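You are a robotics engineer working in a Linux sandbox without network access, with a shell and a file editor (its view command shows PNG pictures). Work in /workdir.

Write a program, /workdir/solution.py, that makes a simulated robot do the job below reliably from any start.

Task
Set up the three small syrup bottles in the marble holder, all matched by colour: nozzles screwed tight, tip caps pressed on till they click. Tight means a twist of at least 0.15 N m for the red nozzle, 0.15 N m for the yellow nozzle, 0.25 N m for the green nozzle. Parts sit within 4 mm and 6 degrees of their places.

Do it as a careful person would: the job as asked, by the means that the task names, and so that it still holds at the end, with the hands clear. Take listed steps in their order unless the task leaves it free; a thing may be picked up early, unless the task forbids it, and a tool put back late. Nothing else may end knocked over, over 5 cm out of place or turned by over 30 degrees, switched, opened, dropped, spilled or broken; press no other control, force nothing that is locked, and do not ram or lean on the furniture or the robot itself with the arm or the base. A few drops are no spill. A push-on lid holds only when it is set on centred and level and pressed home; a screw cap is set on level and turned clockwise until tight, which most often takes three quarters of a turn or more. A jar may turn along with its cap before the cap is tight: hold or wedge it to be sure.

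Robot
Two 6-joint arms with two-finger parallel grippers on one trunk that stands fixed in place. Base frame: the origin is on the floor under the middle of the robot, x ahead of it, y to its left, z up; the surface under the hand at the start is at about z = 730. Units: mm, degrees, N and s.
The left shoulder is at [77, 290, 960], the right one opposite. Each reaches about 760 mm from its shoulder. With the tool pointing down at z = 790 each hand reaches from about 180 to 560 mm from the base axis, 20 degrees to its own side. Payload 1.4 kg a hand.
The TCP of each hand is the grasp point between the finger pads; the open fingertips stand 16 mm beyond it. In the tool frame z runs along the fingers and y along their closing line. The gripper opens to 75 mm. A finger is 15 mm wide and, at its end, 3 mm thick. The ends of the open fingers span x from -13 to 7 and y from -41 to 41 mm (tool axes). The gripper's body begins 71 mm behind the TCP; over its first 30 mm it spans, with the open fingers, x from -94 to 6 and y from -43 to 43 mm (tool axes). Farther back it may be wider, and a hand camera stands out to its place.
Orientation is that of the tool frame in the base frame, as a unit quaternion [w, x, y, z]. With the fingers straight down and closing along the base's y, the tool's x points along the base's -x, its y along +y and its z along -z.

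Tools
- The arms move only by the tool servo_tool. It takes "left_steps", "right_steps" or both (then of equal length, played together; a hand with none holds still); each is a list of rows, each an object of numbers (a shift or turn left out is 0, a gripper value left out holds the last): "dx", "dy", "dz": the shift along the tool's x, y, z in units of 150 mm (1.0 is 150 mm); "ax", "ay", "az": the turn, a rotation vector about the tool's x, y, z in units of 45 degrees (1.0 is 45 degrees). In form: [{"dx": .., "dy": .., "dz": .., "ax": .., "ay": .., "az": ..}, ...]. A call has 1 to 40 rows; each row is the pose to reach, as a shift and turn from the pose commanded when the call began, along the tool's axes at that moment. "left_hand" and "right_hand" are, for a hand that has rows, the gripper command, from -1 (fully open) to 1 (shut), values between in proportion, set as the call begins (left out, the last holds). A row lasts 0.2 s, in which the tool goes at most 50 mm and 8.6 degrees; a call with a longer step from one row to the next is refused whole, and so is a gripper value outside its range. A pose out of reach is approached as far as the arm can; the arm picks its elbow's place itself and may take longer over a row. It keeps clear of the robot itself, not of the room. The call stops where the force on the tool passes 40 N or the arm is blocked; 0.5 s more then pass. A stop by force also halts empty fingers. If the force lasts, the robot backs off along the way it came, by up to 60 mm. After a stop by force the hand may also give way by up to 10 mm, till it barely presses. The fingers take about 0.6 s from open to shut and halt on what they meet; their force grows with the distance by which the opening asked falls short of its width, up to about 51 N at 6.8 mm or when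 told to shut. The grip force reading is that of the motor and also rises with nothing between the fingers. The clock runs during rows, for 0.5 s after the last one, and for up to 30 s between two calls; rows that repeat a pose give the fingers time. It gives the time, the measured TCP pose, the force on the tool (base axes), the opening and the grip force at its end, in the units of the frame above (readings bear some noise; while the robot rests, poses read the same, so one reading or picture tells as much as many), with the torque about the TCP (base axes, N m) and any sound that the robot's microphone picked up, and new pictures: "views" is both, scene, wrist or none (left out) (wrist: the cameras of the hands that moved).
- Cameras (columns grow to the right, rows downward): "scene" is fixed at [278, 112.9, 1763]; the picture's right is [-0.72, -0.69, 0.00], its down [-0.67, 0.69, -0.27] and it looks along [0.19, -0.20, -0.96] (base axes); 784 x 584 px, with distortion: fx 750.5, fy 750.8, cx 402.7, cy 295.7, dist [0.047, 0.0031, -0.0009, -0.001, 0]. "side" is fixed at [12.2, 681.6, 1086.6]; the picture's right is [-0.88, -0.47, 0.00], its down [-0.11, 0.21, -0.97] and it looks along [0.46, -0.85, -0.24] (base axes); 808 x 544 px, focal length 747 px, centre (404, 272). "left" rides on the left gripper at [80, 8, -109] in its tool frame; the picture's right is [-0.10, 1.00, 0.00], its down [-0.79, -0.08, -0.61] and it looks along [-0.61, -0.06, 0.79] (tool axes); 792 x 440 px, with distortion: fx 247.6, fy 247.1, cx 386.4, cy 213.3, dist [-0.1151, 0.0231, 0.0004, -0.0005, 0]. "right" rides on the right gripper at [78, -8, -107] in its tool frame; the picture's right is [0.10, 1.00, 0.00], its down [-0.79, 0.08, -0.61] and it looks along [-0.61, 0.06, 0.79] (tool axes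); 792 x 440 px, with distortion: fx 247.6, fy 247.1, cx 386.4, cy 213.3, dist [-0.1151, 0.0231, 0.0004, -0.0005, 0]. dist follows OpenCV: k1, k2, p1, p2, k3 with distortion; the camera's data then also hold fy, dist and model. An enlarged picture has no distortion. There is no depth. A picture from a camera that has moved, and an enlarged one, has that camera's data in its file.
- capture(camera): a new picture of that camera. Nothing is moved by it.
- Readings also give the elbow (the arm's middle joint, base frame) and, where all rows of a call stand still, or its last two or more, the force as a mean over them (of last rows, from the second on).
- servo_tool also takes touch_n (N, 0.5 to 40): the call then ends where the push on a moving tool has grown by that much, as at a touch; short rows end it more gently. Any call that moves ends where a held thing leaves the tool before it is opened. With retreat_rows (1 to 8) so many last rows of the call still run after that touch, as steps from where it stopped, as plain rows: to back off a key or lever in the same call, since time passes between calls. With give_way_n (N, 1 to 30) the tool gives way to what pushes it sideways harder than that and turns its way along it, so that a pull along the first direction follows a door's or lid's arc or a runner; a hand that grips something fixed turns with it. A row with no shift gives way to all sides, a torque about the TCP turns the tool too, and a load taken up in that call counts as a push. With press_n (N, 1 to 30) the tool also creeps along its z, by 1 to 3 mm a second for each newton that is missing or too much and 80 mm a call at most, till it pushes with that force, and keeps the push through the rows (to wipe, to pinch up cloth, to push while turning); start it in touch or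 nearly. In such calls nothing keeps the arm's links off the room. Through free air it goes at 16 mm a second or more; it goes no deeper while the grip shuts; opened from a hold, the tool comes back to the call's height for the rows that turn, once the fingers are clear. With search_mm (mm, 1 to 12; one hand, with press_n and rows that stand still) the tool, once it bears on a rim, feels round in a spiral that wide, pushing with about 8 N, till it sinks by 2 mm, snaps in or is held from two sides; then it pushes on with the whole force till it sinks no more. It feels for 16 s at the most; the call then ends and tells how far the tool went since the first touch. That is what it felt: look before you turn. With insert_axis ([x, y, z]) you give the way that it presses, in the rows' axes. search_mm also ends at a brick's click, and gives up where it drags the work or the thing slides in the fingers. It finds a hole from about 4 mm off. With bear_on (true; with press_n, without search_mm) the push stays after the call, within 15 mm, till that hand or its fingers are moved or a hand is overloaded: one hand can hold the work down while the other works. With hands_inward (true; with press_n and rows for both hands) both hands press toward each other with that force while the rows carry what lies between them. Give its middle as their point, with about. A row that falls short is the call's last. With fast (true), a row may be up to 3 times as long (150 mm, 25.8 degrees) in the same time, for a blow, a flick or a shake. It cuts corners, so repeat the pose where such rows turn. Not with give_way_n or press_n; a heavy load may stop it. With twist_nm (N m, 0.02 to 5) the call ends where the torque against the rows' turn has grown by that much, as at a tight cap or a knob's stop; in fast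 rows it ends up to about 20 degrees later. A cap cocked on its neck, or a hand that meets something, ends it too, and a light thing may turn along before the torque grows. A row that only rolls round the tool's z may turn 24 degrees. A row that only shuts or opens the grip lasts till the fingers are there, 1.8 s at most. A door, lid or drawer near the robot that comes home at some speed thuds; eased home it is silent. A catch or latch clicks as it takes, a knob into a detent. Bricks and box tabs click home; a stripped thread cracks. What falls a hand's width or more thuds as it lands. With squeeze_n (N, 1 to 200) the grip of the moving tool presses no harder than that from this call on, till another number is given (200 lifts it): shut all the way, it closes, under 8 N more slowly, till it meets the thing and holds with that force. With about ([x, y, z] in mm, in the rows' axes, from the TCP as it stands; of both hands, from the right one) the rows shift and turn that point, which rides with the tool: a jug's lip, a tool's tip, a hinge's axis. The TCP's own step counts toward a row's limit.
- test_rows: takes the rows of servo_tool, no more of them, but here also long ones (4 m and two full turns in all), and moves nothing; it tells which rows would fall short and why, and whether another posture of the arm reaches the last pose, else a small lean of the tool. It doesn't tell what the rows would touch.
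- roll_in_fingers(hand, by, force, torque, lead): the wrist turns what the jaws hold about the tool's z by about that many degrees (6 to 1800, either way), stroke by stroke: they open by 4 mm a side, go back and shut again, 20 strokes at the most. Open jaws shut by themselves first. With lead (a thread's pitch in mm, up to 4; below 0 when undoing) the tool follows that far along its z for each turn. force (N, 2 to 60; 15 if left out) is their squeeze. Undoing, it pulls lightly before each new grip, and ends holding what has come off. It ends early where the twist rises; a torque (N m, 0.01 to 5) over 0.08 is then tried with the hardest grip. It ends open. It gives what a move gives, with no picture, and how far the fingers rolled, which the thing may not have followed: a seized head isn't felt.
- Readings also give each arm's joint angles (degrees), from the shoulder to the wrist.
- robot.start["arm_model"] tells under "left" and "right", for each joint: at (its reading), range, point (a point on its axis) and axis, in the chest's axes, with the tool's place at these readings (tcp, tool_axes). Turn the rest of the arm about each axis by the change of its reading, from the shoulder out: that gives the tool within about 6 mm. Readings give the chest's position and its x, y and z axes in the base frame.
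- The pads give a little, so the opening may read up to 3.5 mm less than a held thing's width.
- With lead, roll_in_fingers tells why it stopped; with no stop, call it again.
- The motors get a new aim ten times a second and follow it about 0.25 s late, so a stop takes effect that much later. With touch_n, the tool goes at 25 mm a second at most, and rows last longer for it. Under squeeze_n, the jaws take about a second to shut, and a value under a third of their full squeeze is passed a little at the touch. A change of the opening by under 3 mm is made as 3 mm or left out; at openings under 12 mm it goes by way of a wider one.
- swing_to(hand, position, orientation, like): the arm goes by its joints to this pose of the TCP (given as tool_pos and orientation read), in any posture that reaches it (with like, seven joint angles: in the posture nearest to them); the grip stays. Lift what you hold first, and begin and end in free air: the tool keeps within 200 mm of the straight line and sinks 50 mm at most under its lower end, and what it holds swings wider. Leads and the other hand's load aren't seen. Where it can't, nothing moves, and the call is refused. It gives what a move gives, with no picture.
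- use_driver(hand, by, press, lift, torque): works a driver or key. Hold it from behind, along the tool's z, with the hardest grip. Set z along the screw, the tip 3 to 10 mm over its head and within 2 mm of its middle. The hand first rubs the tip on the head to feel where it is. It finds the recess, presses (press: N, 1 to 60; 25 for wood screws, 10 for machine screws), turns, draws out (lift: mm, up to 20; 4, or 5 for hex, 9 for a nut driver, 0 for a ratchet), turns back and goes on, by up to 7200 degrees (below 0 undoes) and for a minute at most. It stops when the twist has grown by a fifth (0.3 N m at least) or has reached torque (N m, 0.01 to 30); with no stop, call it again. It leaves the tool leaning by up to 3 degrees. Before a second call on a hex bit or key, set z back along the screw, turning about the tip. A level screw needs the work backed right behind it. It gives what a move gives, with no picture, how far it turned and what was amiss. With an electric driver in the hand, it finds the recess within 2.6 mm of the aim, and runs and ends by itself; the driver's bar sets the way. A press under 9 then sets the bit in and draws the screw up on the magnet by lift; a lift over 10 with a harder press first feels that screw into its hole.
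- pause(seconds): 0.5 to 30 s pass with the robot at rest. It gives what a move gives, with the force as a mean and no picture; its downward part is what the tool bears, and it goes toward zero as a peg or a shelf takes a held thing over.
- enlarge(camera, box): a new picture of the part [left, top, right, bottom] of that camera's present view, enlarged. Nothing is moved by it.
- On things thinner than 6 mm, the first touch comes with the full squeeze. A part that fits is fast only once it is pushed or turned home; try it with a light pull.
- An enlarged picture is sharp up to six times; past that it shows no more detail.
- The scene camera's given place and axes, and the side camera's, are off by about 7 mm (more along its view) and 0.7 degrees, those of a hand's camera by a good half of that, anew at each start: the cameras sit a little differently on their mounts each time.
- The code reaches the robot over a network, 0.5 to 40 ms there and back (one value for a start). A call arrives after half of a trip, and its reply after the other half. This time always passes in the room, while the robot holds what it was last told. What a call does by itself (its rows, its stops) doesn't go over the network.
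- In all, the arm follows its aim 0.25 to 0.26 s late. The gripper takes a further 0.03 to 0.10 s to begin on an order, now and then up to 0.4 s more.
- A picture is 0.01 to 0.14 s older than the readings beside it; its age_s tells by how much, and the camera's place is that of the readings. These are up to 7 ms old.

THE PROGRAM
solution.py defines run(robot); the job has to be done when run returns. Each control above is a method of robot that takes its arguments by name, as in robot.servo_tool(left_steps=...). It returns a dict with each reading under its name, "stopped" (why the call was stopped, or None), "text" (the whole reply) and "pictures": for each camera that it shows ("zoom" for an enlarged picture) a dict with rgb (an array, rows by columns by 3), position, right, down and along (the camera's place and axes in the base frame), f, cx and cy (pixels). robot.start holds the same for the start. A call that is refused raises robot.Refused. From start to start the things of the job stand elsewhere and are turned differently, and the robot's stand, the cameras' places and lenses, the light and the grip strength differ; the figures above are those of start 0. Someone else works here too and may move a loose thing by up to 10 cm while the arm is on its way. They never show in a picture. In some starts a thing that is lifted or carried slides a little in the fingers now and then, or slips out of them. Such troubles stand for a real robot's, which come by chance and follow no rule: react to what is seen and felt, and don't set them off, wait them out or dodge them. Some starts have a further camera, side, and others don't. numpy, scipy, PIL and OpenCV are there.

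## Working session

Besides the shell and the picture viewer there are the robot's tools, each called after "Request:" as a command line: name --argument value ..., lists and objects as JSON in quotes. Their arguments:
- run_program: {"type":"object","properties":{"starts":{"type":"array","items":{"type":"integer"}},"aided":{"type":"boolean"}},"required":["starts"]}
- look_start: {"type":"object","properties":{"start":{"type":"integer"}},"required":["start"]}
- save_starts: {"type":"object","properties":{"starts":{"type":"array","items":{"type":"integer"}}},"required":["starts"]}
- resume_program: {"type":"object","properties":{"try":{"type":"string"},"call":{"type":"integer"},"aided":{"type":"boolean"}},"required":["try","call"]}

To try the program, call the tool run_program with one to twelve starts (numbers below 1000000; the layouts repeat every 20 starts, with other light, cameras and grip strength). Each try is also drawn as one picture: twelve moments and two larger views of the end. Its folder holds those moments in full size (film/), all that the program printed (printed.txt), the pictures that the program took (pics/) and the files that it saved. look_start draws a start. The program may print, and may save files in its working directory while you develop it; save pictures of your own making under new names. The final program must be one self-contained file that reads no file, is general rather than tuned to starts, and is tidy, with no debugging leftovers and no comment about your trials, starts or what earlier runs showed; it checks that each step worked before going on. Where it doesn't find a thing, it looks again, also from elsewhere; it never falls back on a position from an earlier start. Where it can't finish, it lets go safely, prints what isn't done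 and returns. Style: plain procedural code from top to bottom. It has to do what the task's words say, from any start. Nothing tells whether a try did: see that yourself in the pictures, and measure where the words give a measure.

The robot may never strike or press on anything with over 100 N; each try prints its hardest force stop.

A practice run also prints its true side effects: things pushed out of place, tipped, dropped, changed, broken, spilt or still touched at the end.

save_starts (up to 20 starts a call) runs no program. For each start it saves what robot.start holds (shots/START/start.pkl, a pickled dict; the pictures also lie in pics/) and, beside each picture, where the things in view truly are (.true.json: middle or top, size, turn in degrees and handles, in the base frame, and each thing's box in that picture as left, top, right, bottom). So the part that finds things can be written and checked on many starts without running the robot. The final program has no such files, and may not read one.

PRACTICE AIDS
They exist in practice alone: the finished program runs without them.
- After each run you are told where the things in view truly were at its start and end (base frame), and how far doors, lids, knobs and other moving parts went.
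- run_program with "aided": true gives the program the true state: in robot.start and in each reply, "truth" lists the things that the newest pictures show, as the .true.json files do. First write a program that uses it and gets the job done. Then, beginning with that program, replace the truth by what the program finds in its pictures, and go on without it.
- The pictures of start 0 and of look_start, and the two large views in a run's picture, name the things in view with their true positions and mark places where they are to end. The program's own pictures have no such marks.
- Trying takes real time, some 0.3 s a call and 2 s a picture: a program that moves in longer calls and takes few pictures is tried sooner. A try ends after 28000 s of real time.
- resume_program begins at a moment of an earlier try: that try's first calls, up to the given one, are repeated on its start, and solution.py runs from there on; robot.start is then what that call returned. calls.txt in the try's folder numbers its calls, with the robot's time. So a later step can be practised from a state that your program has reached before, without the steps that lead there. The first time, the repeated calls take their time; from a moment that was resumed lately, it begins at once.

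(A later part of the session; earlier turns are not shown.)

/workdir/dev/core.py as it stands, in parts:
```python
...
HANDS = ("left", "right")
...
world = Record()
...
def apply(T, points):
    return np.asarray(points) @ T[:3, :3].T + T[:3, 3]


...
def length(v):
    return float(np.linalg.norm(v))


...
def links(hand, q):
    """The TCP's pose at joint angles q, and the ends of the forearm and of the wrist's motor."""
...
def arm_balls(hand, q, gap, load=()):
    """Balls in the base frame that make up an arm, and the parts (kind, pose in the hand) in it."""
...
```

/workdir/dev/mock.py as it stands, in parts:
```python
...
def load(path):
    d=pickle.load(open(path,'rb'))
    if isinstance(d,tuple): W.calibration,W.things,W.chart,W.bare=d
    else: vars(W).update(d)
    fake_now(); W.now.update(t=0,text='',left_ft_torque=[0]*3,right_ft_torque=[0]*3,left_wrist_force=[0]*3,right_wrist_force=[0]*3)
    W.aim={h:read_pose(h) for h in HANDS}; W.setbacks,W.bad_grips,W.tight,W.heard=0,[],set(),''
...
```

Request:
run_program --starts '[0,21]'

```text
start 0: the program ran to its end; ended at 58 s after 906 calls; force stops 0; side effects: none; picture: runs/028_start0/film.png
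truly, at the start (base frame, mm): syrup holder middle [516.0, 60.0, 748.0], turned 32.0 degrees; small hibiscus syrup bottle middle [348.0, 172.0, 790.0], turned -35.0 degrees; small tea syrup bottle middle [416.0, 265.0, 790.0], turned -103.0 degrees; small mint syrup bottle middle [537.0, 222.0, 790.0], turned -72.0 degrees; red nozzle middle [576.0, -260.0, 749.0], turned -46.0 degrees; red tip cap middle [484.0, -183.0, 737.0], turned -21.0 degrees; yellow nozzle middle [331.0, -96.0, 749.0], turned -42.0 degrees; yellow tip cap middle [565.0, -159.0, 737.0], turned -176.0 degrees; green nozzle middle [398.0, -132.0, 749.0], turned 95.0 degrees; green tip cap middle [457.0, -78.0, 737.0], turned 5.0 degrees; infuser basket middle [324.0, -485.0, 757.0], turned -90.0 degrees; little teapot middle [367.0, -580.0, 771.0], turned 0.0 degrees; little cup middle [377.0, -405.0, 755.0], turned -90.0 degrees; little teapot lid middle [427.0, -485.0, 746.0], turned -90.0 degrees; timer pillar middle [384.0, 385.0, 787.0], turned -90.0 degrees; thumb nut middle [312.0, 395.0, 738.0], turned -90.0 degrees
truly, at the end (base frame, mm): syrup holder middle [516.0, 60.0, 748.0], turned 32.0 degrees; small hibiscus syrup bottle middle [348.0, 172.0, 790.0], turned -35.0 degrees; small tea syrup bottle middle [416.0, 265.0, 790.0], turned -103.0 degrees; small mint syrup bottle middle [537.0, 222.0, 790.0], turned -72.0 degrees; red nozzle middle [576.0, -260.0, 749.0], turned -46.0 degrees; red tip cap middle [484.0, -183.0, 737.0], turned -21.0 degrees; yellow nozzle middle [331.0, -96.0, 749.0], turned -42.0 degrees; yellow tip cap middle [565.0, -159.0, 737.0], turned -176.0 degrees; green nozzle middle [398.0, -132.0, 749.0], turned 95.0 degrees; green tip cap middle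 [457.0, -78.0, 737.0], turned 5.0 degrees; timer pillar middle [384.0, 455.0, 787.0], turned -90.0 degrees; timer pillar middle [384.0, 385.0, 787.0], turned -90.0 degrees; infuser basket middle [324.0, -485.0, 757.0], turned -90.0 degrees; thumb nut middle [312.0, 470.0, 738.0], turned -90.0 degrees; thumb nut middle [312.0, 395.0, 738.0], turned -90.0 degrees; little cup middle [377.0, -405.0, 755.0], turned -90.0 degrees

start 21: the program ran to its end; ended at 48 s after 906 calls; force stops 0; side effects: none; picture: runs/028_start21/film.png
truly, at the start (base frame, mm): syrup holder middle [553.0, -55.0, 748.0], turned -88.0 degrees; small hibiscus syrup bottle middle [402.0, 140.0, 790.0], turned 61.0 degrees; small tea syrup bottle middle [370.0, 238.0, 790.0], turned -120.0 degrees; small mint syrup bottle middle [514.0, 170.0, 790.0], turned 103.0 degrees; red nozzle middle [459.0, -244.0, 749.0], turned 132.0 degrees; red tip cap middle [441.0, -317.0, 737.0], turned -92.0 degrees; yellow nozzle middle [315.0, -224.0, 749.0], turned 0.0 degrees; yellow tip cap middle [400.0, -235.0, 737.0], turned 127.0 degrees; green nozzle middle [448.0, -132.0, 749.0], turned -97.0 degrees; green tip cap middle [462.0, -190.0, 740.0], turned -97.0 degrees; little cup middle [377.0, -455.0, 755.0], turned -90.0 degrees; timer pillar middle [384.0, 335.0, 787.0], turned -90.0 degrees; thumb nut middle [312.0, 345.0, 738.0], turned -90.0 degrees; infuser basket middle [324.0, -535.0, 757.0], turned -90.0 degrees; peg board middle [384.0, 370.0, 747.0], turned -90.0 degrees; timer pillar middle [384.0, 405.0, 787.0], turned -90.0 degrees
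truly, at the end (base frame, mm): syrup holder middle [553.0, -55.0, 748.0], turned -88.0 degrees; small hibiscus syrup bottle middle [402.0, 140.0, 790.0], turned 61.0 degrees; small tea syrup bottle middle [370.0, 238.0, 790.0], turned -120.0 degrees; small mint syrup bottle middle [514.0, 170.0, 790.0], turned 103.0 degrees; red nozzle middle [459.0, -244.0, 749.0], turned 132.0 degrees; red tip cap middle [441.0, -317.0, 737.0], turned -92.0 degrees; yellow nozzle middle [315.0, -224.0, 749.0], turned 0.0 degrees; yellow tip cap middle [400.0, -235.0, 737.0], turned 127.0 degrees; green nozzle middle [448.0, -132.0, 749.0], turned -97.0 degrees; green tip cap middle [462.0, -190.0, 740.0], turned -97.0 degrees; timer pillar middle [384.0, 405.0, 787.0], turned -90.0 degrees; thumb nut middle [312.0, 420.0, 738.0], turned -90.0 degrees; little cup middle [377.0, -455.0, 755.0], turned -90.0 degrees; infuser basket middle [324.0, -535.0, 757.0], turned -90.0 degrees; timer pillar middle [384.0, 335.0, 787.0], turned -90.0 degrees; thumb nut middle [312.0, 345.0, 738.0], turned -90.0 degrees
```

```bash
cd /workdir/dev && cat > t22.py <<'EOF'
from x import *
from core import *
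import re, collections
world.calibration={h:np.zeros(18) for h in HANDS}
D=pickle.load(open('../runs/028_start0/body.pkl','rb'))+pickle.load(open('../runs/028_start21/body.pkl','rb'))
print(collections.Counter(re.sub(r'[0-9.]+','',d[3].split('(')[1].split(';')[0]) if '(' in d[3] else d[3] for d in D))
bad=[];good=[]
for hand,q0,qs,text,gap in D:
    m=re.search(r'\(row (\d+): (.*?); short by ([0-9.]+) mm and ([0-9.]+)',text)
    if not m: good+=[(hand,q) for q in qs[-3:]]; continue
    k=int(m[1])-1
    good+=[(hand,q) for q in qs[max(k-2,0):k]]
    if 'body' in m[2]:
        a,b=(qs[k-1] if k else q0),qs[k]; L=length((links(hand,a)[0]-links(hand,b)[0])[:3,3])
        bad.append((hand,b,float(m[3]),b+(a-b)*min(float(m[3])/L,1)))
pickle.dump((good,bad),open('body2.pkl','wb')); print(len(good),len(bad))
import matplotlib; matplotlib.use('Agg'); import matplotlib.pyplot as plt
fig,ax=plt.subplots(2,3,figsize=(15,9))
def balls(hand,q):
    P,r=arm_balls(hand,q,75); return P,r
G=[balls(*g) for g in good]; GP=np.vstack([P-np.c_[r,0*r,0*r] for P,r in G]); GP=GP[GP[:,0]<260]
# free space seen: least x per (y,z) cell
ys,zs=np.arange(-400,401,25),np.arange(720,1260,20); M=np.full((len(zs),len(ys)),np.nan)
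for x,y,z in GP:
    i,j=int(round((z-720)/20)),int(round((y+400)/25))
    if 0<=i<len(zs) and 0<=j<len(ys): M[i,j]=np.fmin(M[i,j],x)
print('    ',' '.join('%4d'%y for y in ys[4:-4]))
for z,row in list(zip(zs,M))[::-1]: print('%4d'%z,' '.join('   .' if np.isnan(v) else '%4d'%v for v in row[4:-4]))
EOF
timeout 200 python t22.py 2>&1 | tail -40
```

```text
Counter({'every row is in reach': 1633, "row : the arm would meet the robot's body": 166, 'row : the arm would meet the other arm': 1})
5231 166
Traceback (most recent call last):
  File "/workdir/dev/t22.py", line 17, in <module>
    import matplotlib; matplotlib.use('Agg'); import matplotlib.pyplot as plt
    ^^^^^^^^^^^^^^^^^
ModuleNotFoundError: No module named 'matplotlib'
```

```bash
cd /workdir/dev && sed -i '/matplotlib/d; /plt.subplots/d' t22.py && cat >> t22.py <<'EOF'
for hand,b,s,q in bad[::4]:
    T,ch=links(hand,q); m=np.array([1,SIDE[hand],1]); print(hand[0],'%3.0f'%s,(q/DEG).round().astype(int),'cam',(apply(T,CAMERA_BALL)*m).round().astype(int),'rail',(apply(T,(-94,0,-60))*m).round().astype(int),'chain',(ch*m).round().astype(int).tolist())
EOF
timeout 200 python t22.py 2>&1 | tail -72
```

```text
Counter({'every row is in reach': 1633, "row : the arm would meet the robot's body": 166, 'row : the arm would meet the other arm': 1})
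5231 166
     -300 -275 -250 -225 -200 -175 -150 -125 -100  -75  -50  -25    0   25   50   75  100  125  150  175  200  225  250  275  300
1240    1   28   31   64   33   68   49   54   52    .    .    .    .    .    .    .   90   29   30   33   58   37   41   38  -22
1220    0   47   68   40   66   37   49   67   49   76  121    .  207  214  131   79   31   38   53   44   49   53   40   31    7
1200   16   49   85   36   54   84   92   49   69   52   85  136  162  103   74   43   48   59   36   59   44   55   56   32   37
1180   69   31  105   51   44   74   41   59   65   66   59   58   97   65   44   33   41   39   48   52   61   74   46   54   74
1160   89   24   83   43   93   52  105  106   46   89   56   56   48   35   37   44   93   52   59  118   66   61   87   78   66
1140   96   86   35  123   57  108   67   74   64   50   73   52   57   39   41   77   42   95   89   74   68  118  112  110  159
1120  117  188  115   45   50   72   60   85   60   69   65   60   36   57   47   45   57   67   90  111  145  108  102  194  146
1100  151  169  156  140  108   61  106   68   76   72   54   38   41   43   69   69   74   81   89   74   99  129  125  138  178
1080  139  225  144  175   55   99   71   98   77   82   54   43   70   45   49   61   76  102   82  114  110  161  165  215  196
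1060  165  186  181  153  109   58  110   68   86   69   40   72   53   60   65   76   74   94   88   80   93  149  177  214  189
1040  161  122  134  111  105  103   75   79   78   78   40   59   47   50   71   91   85   81   99   96   94  102  108  131  198
1020  173  191  116   73   70   62   68   49   63   61   59   54   55   51   67   79   86   78   83   87  118  100  105  111  194
1000  177  190  201  126  110   92   73   44   42   47   40   49   85   82   72  101   99   82   82   88   93  113  100  105  180
 980  176  191  163  119  115  114   76   92   72   67   71   85   47   60   81   83   89   80   83   87  119   92   97  173  168
 960  132  123  117  117  103   69   97   81   79   99   87   71   65   99   72  105   77   83   96   84  106  119  138  136  168
 940  170  126  126  119  103   98  105   92   92   92   99   82   60   45   82  102  120   77  101  107  113   95  100  119  166
 920  161  145  140  130  126  125  126  121  117  109   69   65   48  110   95  103  112  111   81   90   94  107  158  122  180
 900  162  166  137  141  129  119  128  116  122  115   50  110  122  114   77   89  128   95  115   85  130  126  170  176  174
 880  182  161  157  137  113  121  128   90   99  118  136  116  120  125   95  129  132  140  125  140  142  116  148  167  175
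 860  179  175  159  154  121  127  136  151  147  150  151  114  138  143  153  128  149  137  130  155  159  160  162  163  156
 840  177  175  177  176  155  165  163  159  163  162  155  151  162  159  160  173  162  165  160  160  157  177  170  166  178
 820  175  170  173  176  173  172  169  155  169  164  161  157  158  164  160  158  161  168  159  160  166  176  170  174  183
 800  178  168  173  183  185  163  165  160  167  171  168  164  164  164  170  161  169  167  180  174  162  182  178  171  182
 780  176  169  180  187  184  170  156  169  154  173  174  168  166  169  155  165  169  164  166  152  174  179  176  175  191
 760  175  182  213  201  194  208  164  167  163  171  178  179  179  166  160  160  182  177  171  158  163  198  201  174  215
 740  180  181    .  207  210  213  204  157  173  219  184  173  200  174  198  187  188  194  191  195  217  230  205  210    .
 720  198    .    .  244  212  233  223  215  198    .  236  219  206    .    .  228  213    .  221    .    .    .    .    .    .
l   4 [ 66  24 118  45 121 -52] cam [ 262 -130  995] rail [216  -3 858] chain [[131, -140, 1238], [193, -2, 1045], [189, -10, 972], [218, 53, 963]]
l   8 [ 63  35 124  75 141 -19] cam [ 201 -166 1030] rail [ 222 -139  841] chain [[163, -98, 1198], [203, -20, 970], [175, -73, 926], [194, -37, 870]]
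l  10 [ 74  52  93  44 142 -70] cam [274  27 960] rail [224  78 782] chain [[136, -34, 1158], [175, 103, 959], [172, 92, 886], [191, 158, 875]]
l   4 [ 62   9 137  40 128 -73] cam [ 271 -181 1023] rail [201 -99 865] chain [[112, -204, 1255], [178, -82, 1053], [174, -89, 979], [207, -27, 972]]
l   9 [ 68  36 118  55 133 -33] cam [ 220 -140  980] rail [218 -55 808] chain [[148, -86, 1198], [188, 10, 976], [174, -24, 912], [197, 32, 877]]
l  13 [ 71  57  87  67 133 -37] cam [247 -32 947] rail [230  41 770] chain [[153, -24, 1137], [199, 110, 938], [187, 74, 875], [206, 130, 838]]
l  14 [  79   49   82   34  135 -102] cam [ 270  142 1006] rail [188 163 834] chain [[107, -44, 1177], [141, 136, 1014], [144, 154, 942], [156, 220, 960]]
l   8 [ 69  44 113  38 136 -59] cam [268 -78 941] rail [225  -5 768] chain [[154, -58, 1173], [188, 31, 948], [182, 14, 876], [206, 77, 858]]
l   7 [ 79  52  82  76 146 -53] cam [ 230   44 1025] rail [200  69 837] chain [[113, -36, 1166], [147, 138, 997], [140, 102, 933], [152, 161, 898]]
l   9 [ 68  53 102  67 130 -30] cam [231 -92 948] rail [219 -32 766] chain [[166, -35, 1145], [204, 62, 923], [186, 16, 868], [206, 65, 822]]
l   5 [ 63  26 145  14 146 -68] cam [ 239 -183  972] rail [ 224 -112  795] chain [[146, -127, 1208], [165, -90, 967], [162, -95, 893], [194, -32, 888]]
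r  10 [ 66  21 126  65 137 -37] cam [ 218 -171 1047] rail [ 211 -105  867] chain [[129, -147, 1238], [183, -29, 1030], [167, -65, 968], [191, -12, 930]]
r   8 [ 74  41 112  14 138 -85] cam [275   1 957] rail [214  74 791] chain [[128, -62, 1186], [158, 44, 967], [162, 60, 895], [181, 125, 910]]
r  14 [ 75  45 101  33 130 -85] cam [287  34 948] rail [192  75 787] chain [[127, -51, 1179], [162, 79, 974], [162, 79, 900], [180, 147, 900]]
r   5 [ 71  70  71  82 121 -28] cam [239 -16 918] rail [215  53 740] chain [[161, -3, 1090], [211, 145, 902], [195, 99, 847], [212, 148, 800]]
r  10 [ 65  22 130  28 123 -58] cam [ 262 -152  964] rail [211 -23 831] chain [[132, -144, 1233], [180, -38, 1017], [180, -38, 943], [210, 26, 944]]
r   8 [ 73  49  78  73 125 -54] cam [ 277    8 1013] rail [209  87 852] chain [[136, -57, 1182], [194, 130, 1035], [186, 105, 966], [205, 168, 941]]
r  10 [ 56  -2 146  18 123  58] cam [ 109 -105  870] rail [ 288 -125  935] chain [[94, -249, 1259], [172, -130, 1059], [185, -111, 989], [222, -56, 1010]]
r   6 [ 45  14 141  27  98 -64] cam [ 277 -261  917] rail [222 -96 835] chain [[157, -203, 1242], [232, -129, 1021], [230, -130, 947], [280, -81, 945]]
r   8 [  49   32  157  -28  146 -109] cam [ 290 -204  949] rail [ 254 -172  764] chain [[205, -134, 1174], [180, -162, 932], [196, -144, 862], [240, -94, 885]]
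r   4 [ 65  42  98  56 105 -42] cam [269 -88 943] rail [220  53 822] chain [[162, -82, 1196], [230, 63, 1011], [222, 45, 939], [251, 107, 921]]
r   3 [ 62  16 146  20 134 -85] cam [ 275 -171  982] rail [ 198 -119  814] chain [[131, -167, 1232], [166, -100, 999], [165, -102, 925], [198, -40, 923]]
r  18 [ 78  66  57  82 140 -54] cam [253  88 998] rail [209 132 817] chain [[122, -13, 1119], [165, 188, 987], [158, 158, 920], [172, 220, 891]]
l  12 [ 59  28 130  40 123 -49] cam [ 254 -194  959] rail [222 -84 805] chain [[164, -130, 1216], [212, -50, 990], [201, -69, 919], [235, -12, 898]]
l   8 [ 71  28 119  49 138 -59] cam [ 248  -94 1021] rail [206 -27 846] chain [[122, -118, 1227], [165, 10, 1023], [159, -8, 952], [180, 56, 933]]
l  18 [ 54  30 113  24 103  43] cam [164 -24 869] rail [353   9 873] chain [[177, -137, 1225], [263, -17, 1029], [273, -4, 957], [313, 52, 973]]
l   4 [ 67  29 116  55 128 -38] cam [ 231 -136  999] rail [220 -26 843] chain [[138, -117, 1224], [192, 11, 1022], [182, -12, 953], [208, 48, 929]]
l   8 [ 65  23 129  29 123 -58] cam [ 264 -152  963] rail [214 -23 830] chain [[135, -142, 1232], [184, -36, 1017], [184, -37, 943], [214, 27, 942]]
l  11 [ 73  36 121  22 138 -71] cam [259 -64 957] rail [206  16 790] chain [[128, -79, 1196], [156, 13, 971], [157, 13, 897], [177, 80, 897]]
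l  10 [ 78  49  85  46 136 -72] cam [264  61 994] rail [199 132 827] chain [[115, -47, 1178], [153, 127, 1009], [153, 127, 935], [168, 195, 935]]
l  11 [ 19   1 154   4  85 -12] cam [ 167 -288  865] rail [ 330 -187  880] chain [[132, -275, 1250], [232, -241, 1028], [257, -232, 959], [319, -211, 985]]
r   9 [ 67  42  88  19 109  28] cam [172  81 864] rail [323 182 924] chain [[151, -83, 1202], [223, 90, 1044], [237, 125, 981], [260, 180, 1017]]
r   9 [ 82  56  77  41 157 -91] cam [ 223  139 1013] rail [207 161 823] chain [[101, -23, 1151], [128, 155, 984], [129, 163, 910], [139, 232, 918]]
r  17 [ 47  20 129  20 104  47] cam [155 -76 872] rail [347 -81 872] chain [[170, -182, 1240], [257, -89, 1031], [267, -78, 958], [314, -28, 972]]
r  10 [ 69  47  74  49 132  67] cam [165 130 867] rail [338 125 949] chain [[149, -72, 1191], [225, 124, 1065], [230, 137, 992], [254, 201, 1005]]
r   7 [ 65  13 129  50 128 -55] cam [ 247 -175 1032] rail [204 -72 876] chain [[114, -186, 1254], [179, -49, 1061], [172, -63, 989], [201, -1, 974]]
r  12 [  77   27  131    0  152 -107] cam [ 230  -15 1021] rail [204  12 832] chain [[103, -111, 1219], [123, -20, 992], [129, 7, 923], [144, 70, 950]]
r   3 [ 50  31 116  24 100  47] cam [169 -34 862] rail [361 -28 848] chain [[194, -141, 1218], [280, -39, 1013], [287, -30, 940], [332, 23, 951]]
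r   7 [ 54  25 116  42 122  82] cam [171  -6 864] rail [336 -92 909] chain [[165, -158, 1238], [257, -34, 1047], [254, -37, 973], [296, 19, 970]]
r   4 [ 72  25 126  24 136 -85] cam [269 -60 998] rail [197  -4 829] chain [[116, -123, 1227], [151, -11, 1012], [153, -5, 938], [174, 61, 944]]
r  18 [ 65  22 118   5 117  31] cam [154   1 867] rail [311  76 949] chain [[129, -149, 1243], [194, -7, 1054], [211, 31, 993], [235, 83, 1033]]
r   6 [ 66  36 129  11 127 -68] cam [ 277 -125  910] rail [216 -12 767] chain [[154, -87, 1189], [180, -30, 953], [182, -25, 879], [210, 39, 883]]
```

```bash
cd /workdir && ls && wc -l src/*.py
```

```text
dev
pics
runs
shots
solution.py
src
src_old1
start0
  171 src/a_kin.py
  629 src/b_vis.py
  122 src/c_move.py
  204 src/d_plan.py
  169 src/e_grip.py
  212 src/f_act.py
  261 src/g_job.py
  153 src/h_run.py
    4 src/z_dev.py
 1925 total
```

```bash
cd /workdir && cat src/a_kin.py src/c_move.py
```

```text
"""Set up the syrup set: nozzles screwed on, tip caps clicked on, bottles in their wells.

The hands lie several degrees from where they are read, so both arms are first calibrated
from their own pictures of the parts. Each bottle is then stood on a free spot, gets its
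nozzle and its tip cap there, and goes into the well that bears its colour.
Units are mm and radians; a pose is a 4x4 matrix in the base frame.
"""
from contextlib import contextmanager, suppress
from functools import cache
from itertools import product, takewhile
from types import SimpleNamespace as Record

import cv2
import numpy as np

DEG = np.pi / 180
TABLE = 730.0
EX, EY, UP = np.eye(3)
HANDS = ("left", "right")
SIDE = {"left": -1, "right": 1}
COLOURS = ("red", "yellow", "green")
PARTS = [("holder", None)] + list(product(("nozzle", "bottle", "cap"), COLOURS))

world = Record()


class Trouble(Exception):
    """A step that did not work out; the text says what is wrong."""


# ---------------------------------------------------------------- poses

def turn(vector):
    return cv2.Rodrigues(np.asarray(vector, float))[0]


def turn_vector(R):
    v = np.array([R[2, 1] - R[1, 2], R[0, 2] - R[2, 0], R[1, 0] - R[0, 1]]) / 2
    sine, cosine = np.linalg.norm(v), (np.trace(R) - 1) / 2
    if cosine < -0.99:
        return cv2.Rodrigues(np.ascontiguousarray(R))[0].ravel()
    return v * np.arctan2(sine, cosine) / max(sine, 1e-12)


def pose(R=np.eye(3), p=(0, 0, 0)):
    T = np.eye(4)
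    T[:3, :3], T[:3, 3] = R, p
    return T


def spin(vector):
    return pose(turn(vector))


def shift(x, y, z):
    return pose(p=(x, y, z))


def inverse(T):
    return pose(T[:3, :3].T, -T[:3, :3].T @ T[:3, 3])


def apply(T, points):
    return np.asarray(points) @ T[:3, :3].T + T[:3, 3]


def nudged(T, step):
    """T shifted by step[:3] and turned about its own origin by step[3:]."""
    return pose(turn(step[3:]) @ T[:3, :3], T[:3, 3] + step[:3])


def step_between(A, B):
    return np.r_[B[:3, 3] - A[:3, 3], turn_vector(B[:3, :3] @ A[:3, :3].T)]


def turn_onto(a, b):
    """The least turn that takes the direction a to b."""
    axis = np.cross(a, b)
    return turn(axis * np.arctan2(length(axis), a @ b) / max(length(axis), 1e-12))


def length(v):
    return float(np.linalg.norm(v))


# ---------------------------------------------------------------- arms

UPPER_ARM, FOREARM, FOREARM_RISE, WRIST, WRIST_MOTOR = 264.0, 245.0, 60.0, 74.0, 70.0
WRIST_TO_TCP = np.array([44.0, 0.0, 166.3])
CAMERA_BALL = np.array([89.0, 0.0, -118.0])
LIMITS = DEG * np.array([[-100, 100], [-60, 118], [24, 165], [-88, 88], [15, 165], [-118, 118]])
SAG = 0.006 * DEG
# An arm's calibration: joint offsets, shift and lean of its foot, shift and turn of its camera.
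CALIBRATION_SD = np.r_[DEG * np.array([0.6, 0.6, 0.6, 3.5, 2.5, 3.5]), 12, 8, 5,
                       DEG * np.array([0.3, 1.0, 0.2]), 5, 3, 6, DEG * np.full(3, 0.4)]


def other_hand(hand):
    return HANDS[hand == "left"]


def foot(hand):
    return np.array([60.0, -300.0 * SIDE[hand], 960.1])


def links(hand, q):
    """The TCP's pose at joint angles q, and the ends of the forearm and of the wrist's motor."""
    s, fore = SIDE[hand], q[1] + q[2]
    out = np.array([np.cos(q[0]), s * np.sin(q[0]), 0])
    angles = np.array([q[1], fore - np.pi / 2, fore, fore + q[3], fore + q[3] - np.pi / 2])[:, None]
    sizes = np.array([UPPER_ARM, FOREARM_RISE, FOREARM, WRIST, WRIST_MOTOR])[:, None]
    chain = foot(hand) + 20 * out + np.cumsum(sizes * (out * np.sin(angles) + UP * np.cos(angles)), 0)
    R = (turn(UP * s * q[0]) @ turn(EY * (fore + q[3]))
         @ turn(EX * s * (q[4] - np.pi / 2)) @ turn(UP * s * q[5]))
    return pose(R, chain[3] + R @ WRIST_TO_TCP), chain[1:]


def solve_arm(hand, T):
    """Joint angles that give the pose T; the elbow is left straight where it is too far."""
    s = SIDE[hand]
    w = T[:3, 3] - T[:3, :3] @ WRIST_TO_TCP - foot(hand)
    heading = np.arctan2(w[1], w[0])
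    M = turn(-UP * heading) @ T[:3, :3]
    pitch = np.arctan2(M[0, 2], M[2, 2]) % (2 * np.pi)
    u, v = np.hypot(w[0], w[1]) - 20 - WRIST * np.sin(pitch), w[2] - WRIST * np.cos(pitch)
    lower = np.hypot(FOREARM, FOREARM_RISE)
    cosine = (u * u + v * v - UPPER_ARM ** 2 - lower ** 2) / (2 * UPPER_ARM * lower)
    bend = np.arccos(min(max(cosine, -1), 1))
    shoulder = np.arctan2(u, v) - np.arctan2(lower * np.sin(bend), UPPER_ARM + lower * np.cos(bend))
    elbow = bend + np.arctan2(FOREARM_RISE, FOREARM)
    return np.array([s * heading, shoulder, elbow, pitch - shoulder - elbow,
                     np.pi / 2 - s * np.arcsin(min(max(M[1, 2], -1), 1)),
                     s * np.arctan2(M[1, 0], M[1, 1])])


def joint_errors(hand, q, calibration):
    """What the joints truly stand beyond their readings: offsets, and the hand's sag."""
    pitch, roll, yaw = q[1] + q[2] + q[3], q[4] - np.pi / 2, 56.0
    sag = [0, 0, 0, np.sin(pitch) * (WRIST + yaw * np.cos(roll)), np.cos(pitch) * yaw * np.sin(roll), 0]
    return calibration[:6] + SAG * np.array(sag)


def foot_error(hand, calibration):
    return nudged(shift(*foot(hand)), calibration[6:12]) @ shift(*-foot(hand))


def true_tool(hand, q, calibration=None):
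    c = world.calibration[hand] if calibration is None else calibration
    return foot_error(hand, c) @ links(hand, q + joint_errors(hand, q, c))[0]


def true_mount(hand, calibration=None):
    c = world.calibration[hand] if calibration is None else calibration
    return nudged(world.mount[hand], c[12:])


def joints_for(hand, T):
    """The joint readings at which the tool truly stands at T."""
    c = world.calibration[hand]
    q = solve_arm(hand, inverse(foot_error(hand, c)) @ T)
    return q - joint_errors(hand, q - c[:6], c)


def leeway(hand, q):
    """How far an arm is from its joints' limits, in degrees; 2 mm from camera to trunk count as one."""
    both = np.array([q, q + world.calibration[hand][:6]])
    x, _, z = apply(links(hand, q)[0], CAMERA_BALL)
    return min((both - LIMITS[:, 0]).min() / DEG, (LIMITS[:, 1] - both).min() / DEG,
               max(x - 178, z - 876) / 2, (x - 132) / 2)


# ---------------------------------------------------------------- talking to the robot

ROW_KEYS = ("dx", "dy", "dz", "ax", "ay", "az")


def order(control, **arguments):
    reply = getattr(world.robot, control)(**arguments)
    world.now.update(reply)
    world.heard += str(reply.get("heard", ""))
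    return reply


def read_pose(hand):
    w, *v = world.now[hand + "_orientation"]
    R = turn(2 * np.arctan2(length(v), w) * np.array(v) / max(length(v), 1e-9))
    return pose(R, world.now[hand + "_tool_pos"])


def joints(hand):
    return solve_arm(hand, read_pose(hand))


def tool(hand):
    """Where a hand's TCP truly is."""
    return true_tool(hand, joints(hand))


def gap_of(hand):
    return world.now[hand + "_finger_gap"]


def line(A, B, stride=35.0, swing=7 * DEG, about=(0, 0, 0)):
    """Poses from A to B between which the tool's point about goes straight."""
    pivot = shift(*about)
    step = step_between(A @ pivot, B @ pivot)
    reach = length(step[:3]) + length(step[3:]) * length(about)
    n = int(np.ceil(max(reach / stride, length(step[3:]) / swing, 1)))
    return [nudged(A @ pivot, step * k / n) @ inverse(pivot) for k in range(1, n + 1)]


def joint_line(hand, q):
    start = joints(hand)
    n = int(np.ceil(max(abs(q - start).max() / (4 * DEG), abs(q - start).sum() / (8 * DEG), 1)))
    return [true_tool(hand, start + (q - start) * k / n) for k in range(1, n + 1)]


def send(hand, aims, **options):
    """Commands these poses, as the motors read them, and tells why the hand was stopped, if it was."""
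    rows = []
    for aim in aims:
        rows += line(rows[-1] if rows else world.aim[hand], aim, 48, 8.4 * DEG)
    while rows:
        back = inverse(world.aim[hand])
        steps = [step_between(np.eye(4), back @ row) for row in rows[:40]]
        steps = list(takewhile(lambda step: length(step[3:]) < 160 * DEG, steps))
        listed = [dict(zip(ROW_KEYS, map(float, np.r_[step[:3] / 150, step[3:] / (45 * DEG)]))) for step in steps]
        stopped = order("servo_tool", **{hand + "_steps": listed}, **options)["stopped"]
        world.aim[hand], rows = read_pose(hand) if stopped else rows[len(steps) - 1], rows[len(steps):]
        if stopped:
            return stopped
    return None


def bear(hand, poses, **options):
    """Takes a hand through true poses, keeping up whatever push it already exerts."""
    lead = step_between(read_pose(hand), world.aim[hand])
    return send(hand, [nudged(links(hand, joints_for(hand, T))[0], lead) for T in poses], **options)


def follow(hand, poses, **options):
    """Takes a hand that presses on nothing through true poses."""
    world.aim[hand] = read_pose(hand)
    return bear(hand, poses, **options)


def lag_of(hand):
    """How far a hand has stayed above its command since it last moved freely."""
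    return (read_pose(hand) - world.aim[hand])[2, 3]


def relax(hand):
    """Takes back the push of a hand, which would otherwise dart ahead when it lets go."""
    send(hand, [read_pose(hand)])


def move(hand, T, stride=20):
    if follow(hand, line(tool(hand), T, stride)):
        raise Trouble(f"the {hand} hand was stopped: {world.now['stopped']}")


def settle(hand, T, tolerance=1.0, tries=4):
    """Moves to T, corrects what the soft joints leave over, and gives the distance that remains."""
    for attempt in range(tries + 1):
        error = step_between(tool(hand), T)
        if attempt == tries or length(error[:3]) < tolerance and length(error[3:]) < 0.8 * DEG:
            return length(error[:3])
        move(hand, T)


def set_gap(hand, gap, squeeze=200):
    order("servo_tool", squeeze_n=squeeze, **{hand + "_steps": [{}], hand + "_hand": 1 - 2 * gap / 75})
    return gap_of(hand)


def take_look(hand):
    return make_look(hand, order("capture", camera=hand)["pictures"][hand])


def zoom_on(hand, points):
    """An enlarged look of a hand's camera that takes in these points, or None if it can't."""
    lens = world.lens[hand]
    seen = apply(inverse(tool(hand) @ true_mount(hand)), points)
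    seen = seen[(seen[:, 2] > 20) & (np.hypot(*flat(seen).T) < 1.8)]
    if len(seen) == 0:
        return None
    pixels, size = to_pixels(lens, flat(seen)), np.array(lens.rgb.shape[1::-1])
    half = size / 2 * np.clip(((np.ptp(pixels, axis=0) + 16) / size).max(), 1 / 6, 0.8)
    middle = np.clip((pixels.min(0) + pixels.max(0)) / 2, half, size - half)
    corners = [int(v) for v in np.r_[middle - half + 0.5, middle + half]]
    return make_look(hand, order("enlarge", camera=hand, box=corners)["pictures"]["zoom"])
```

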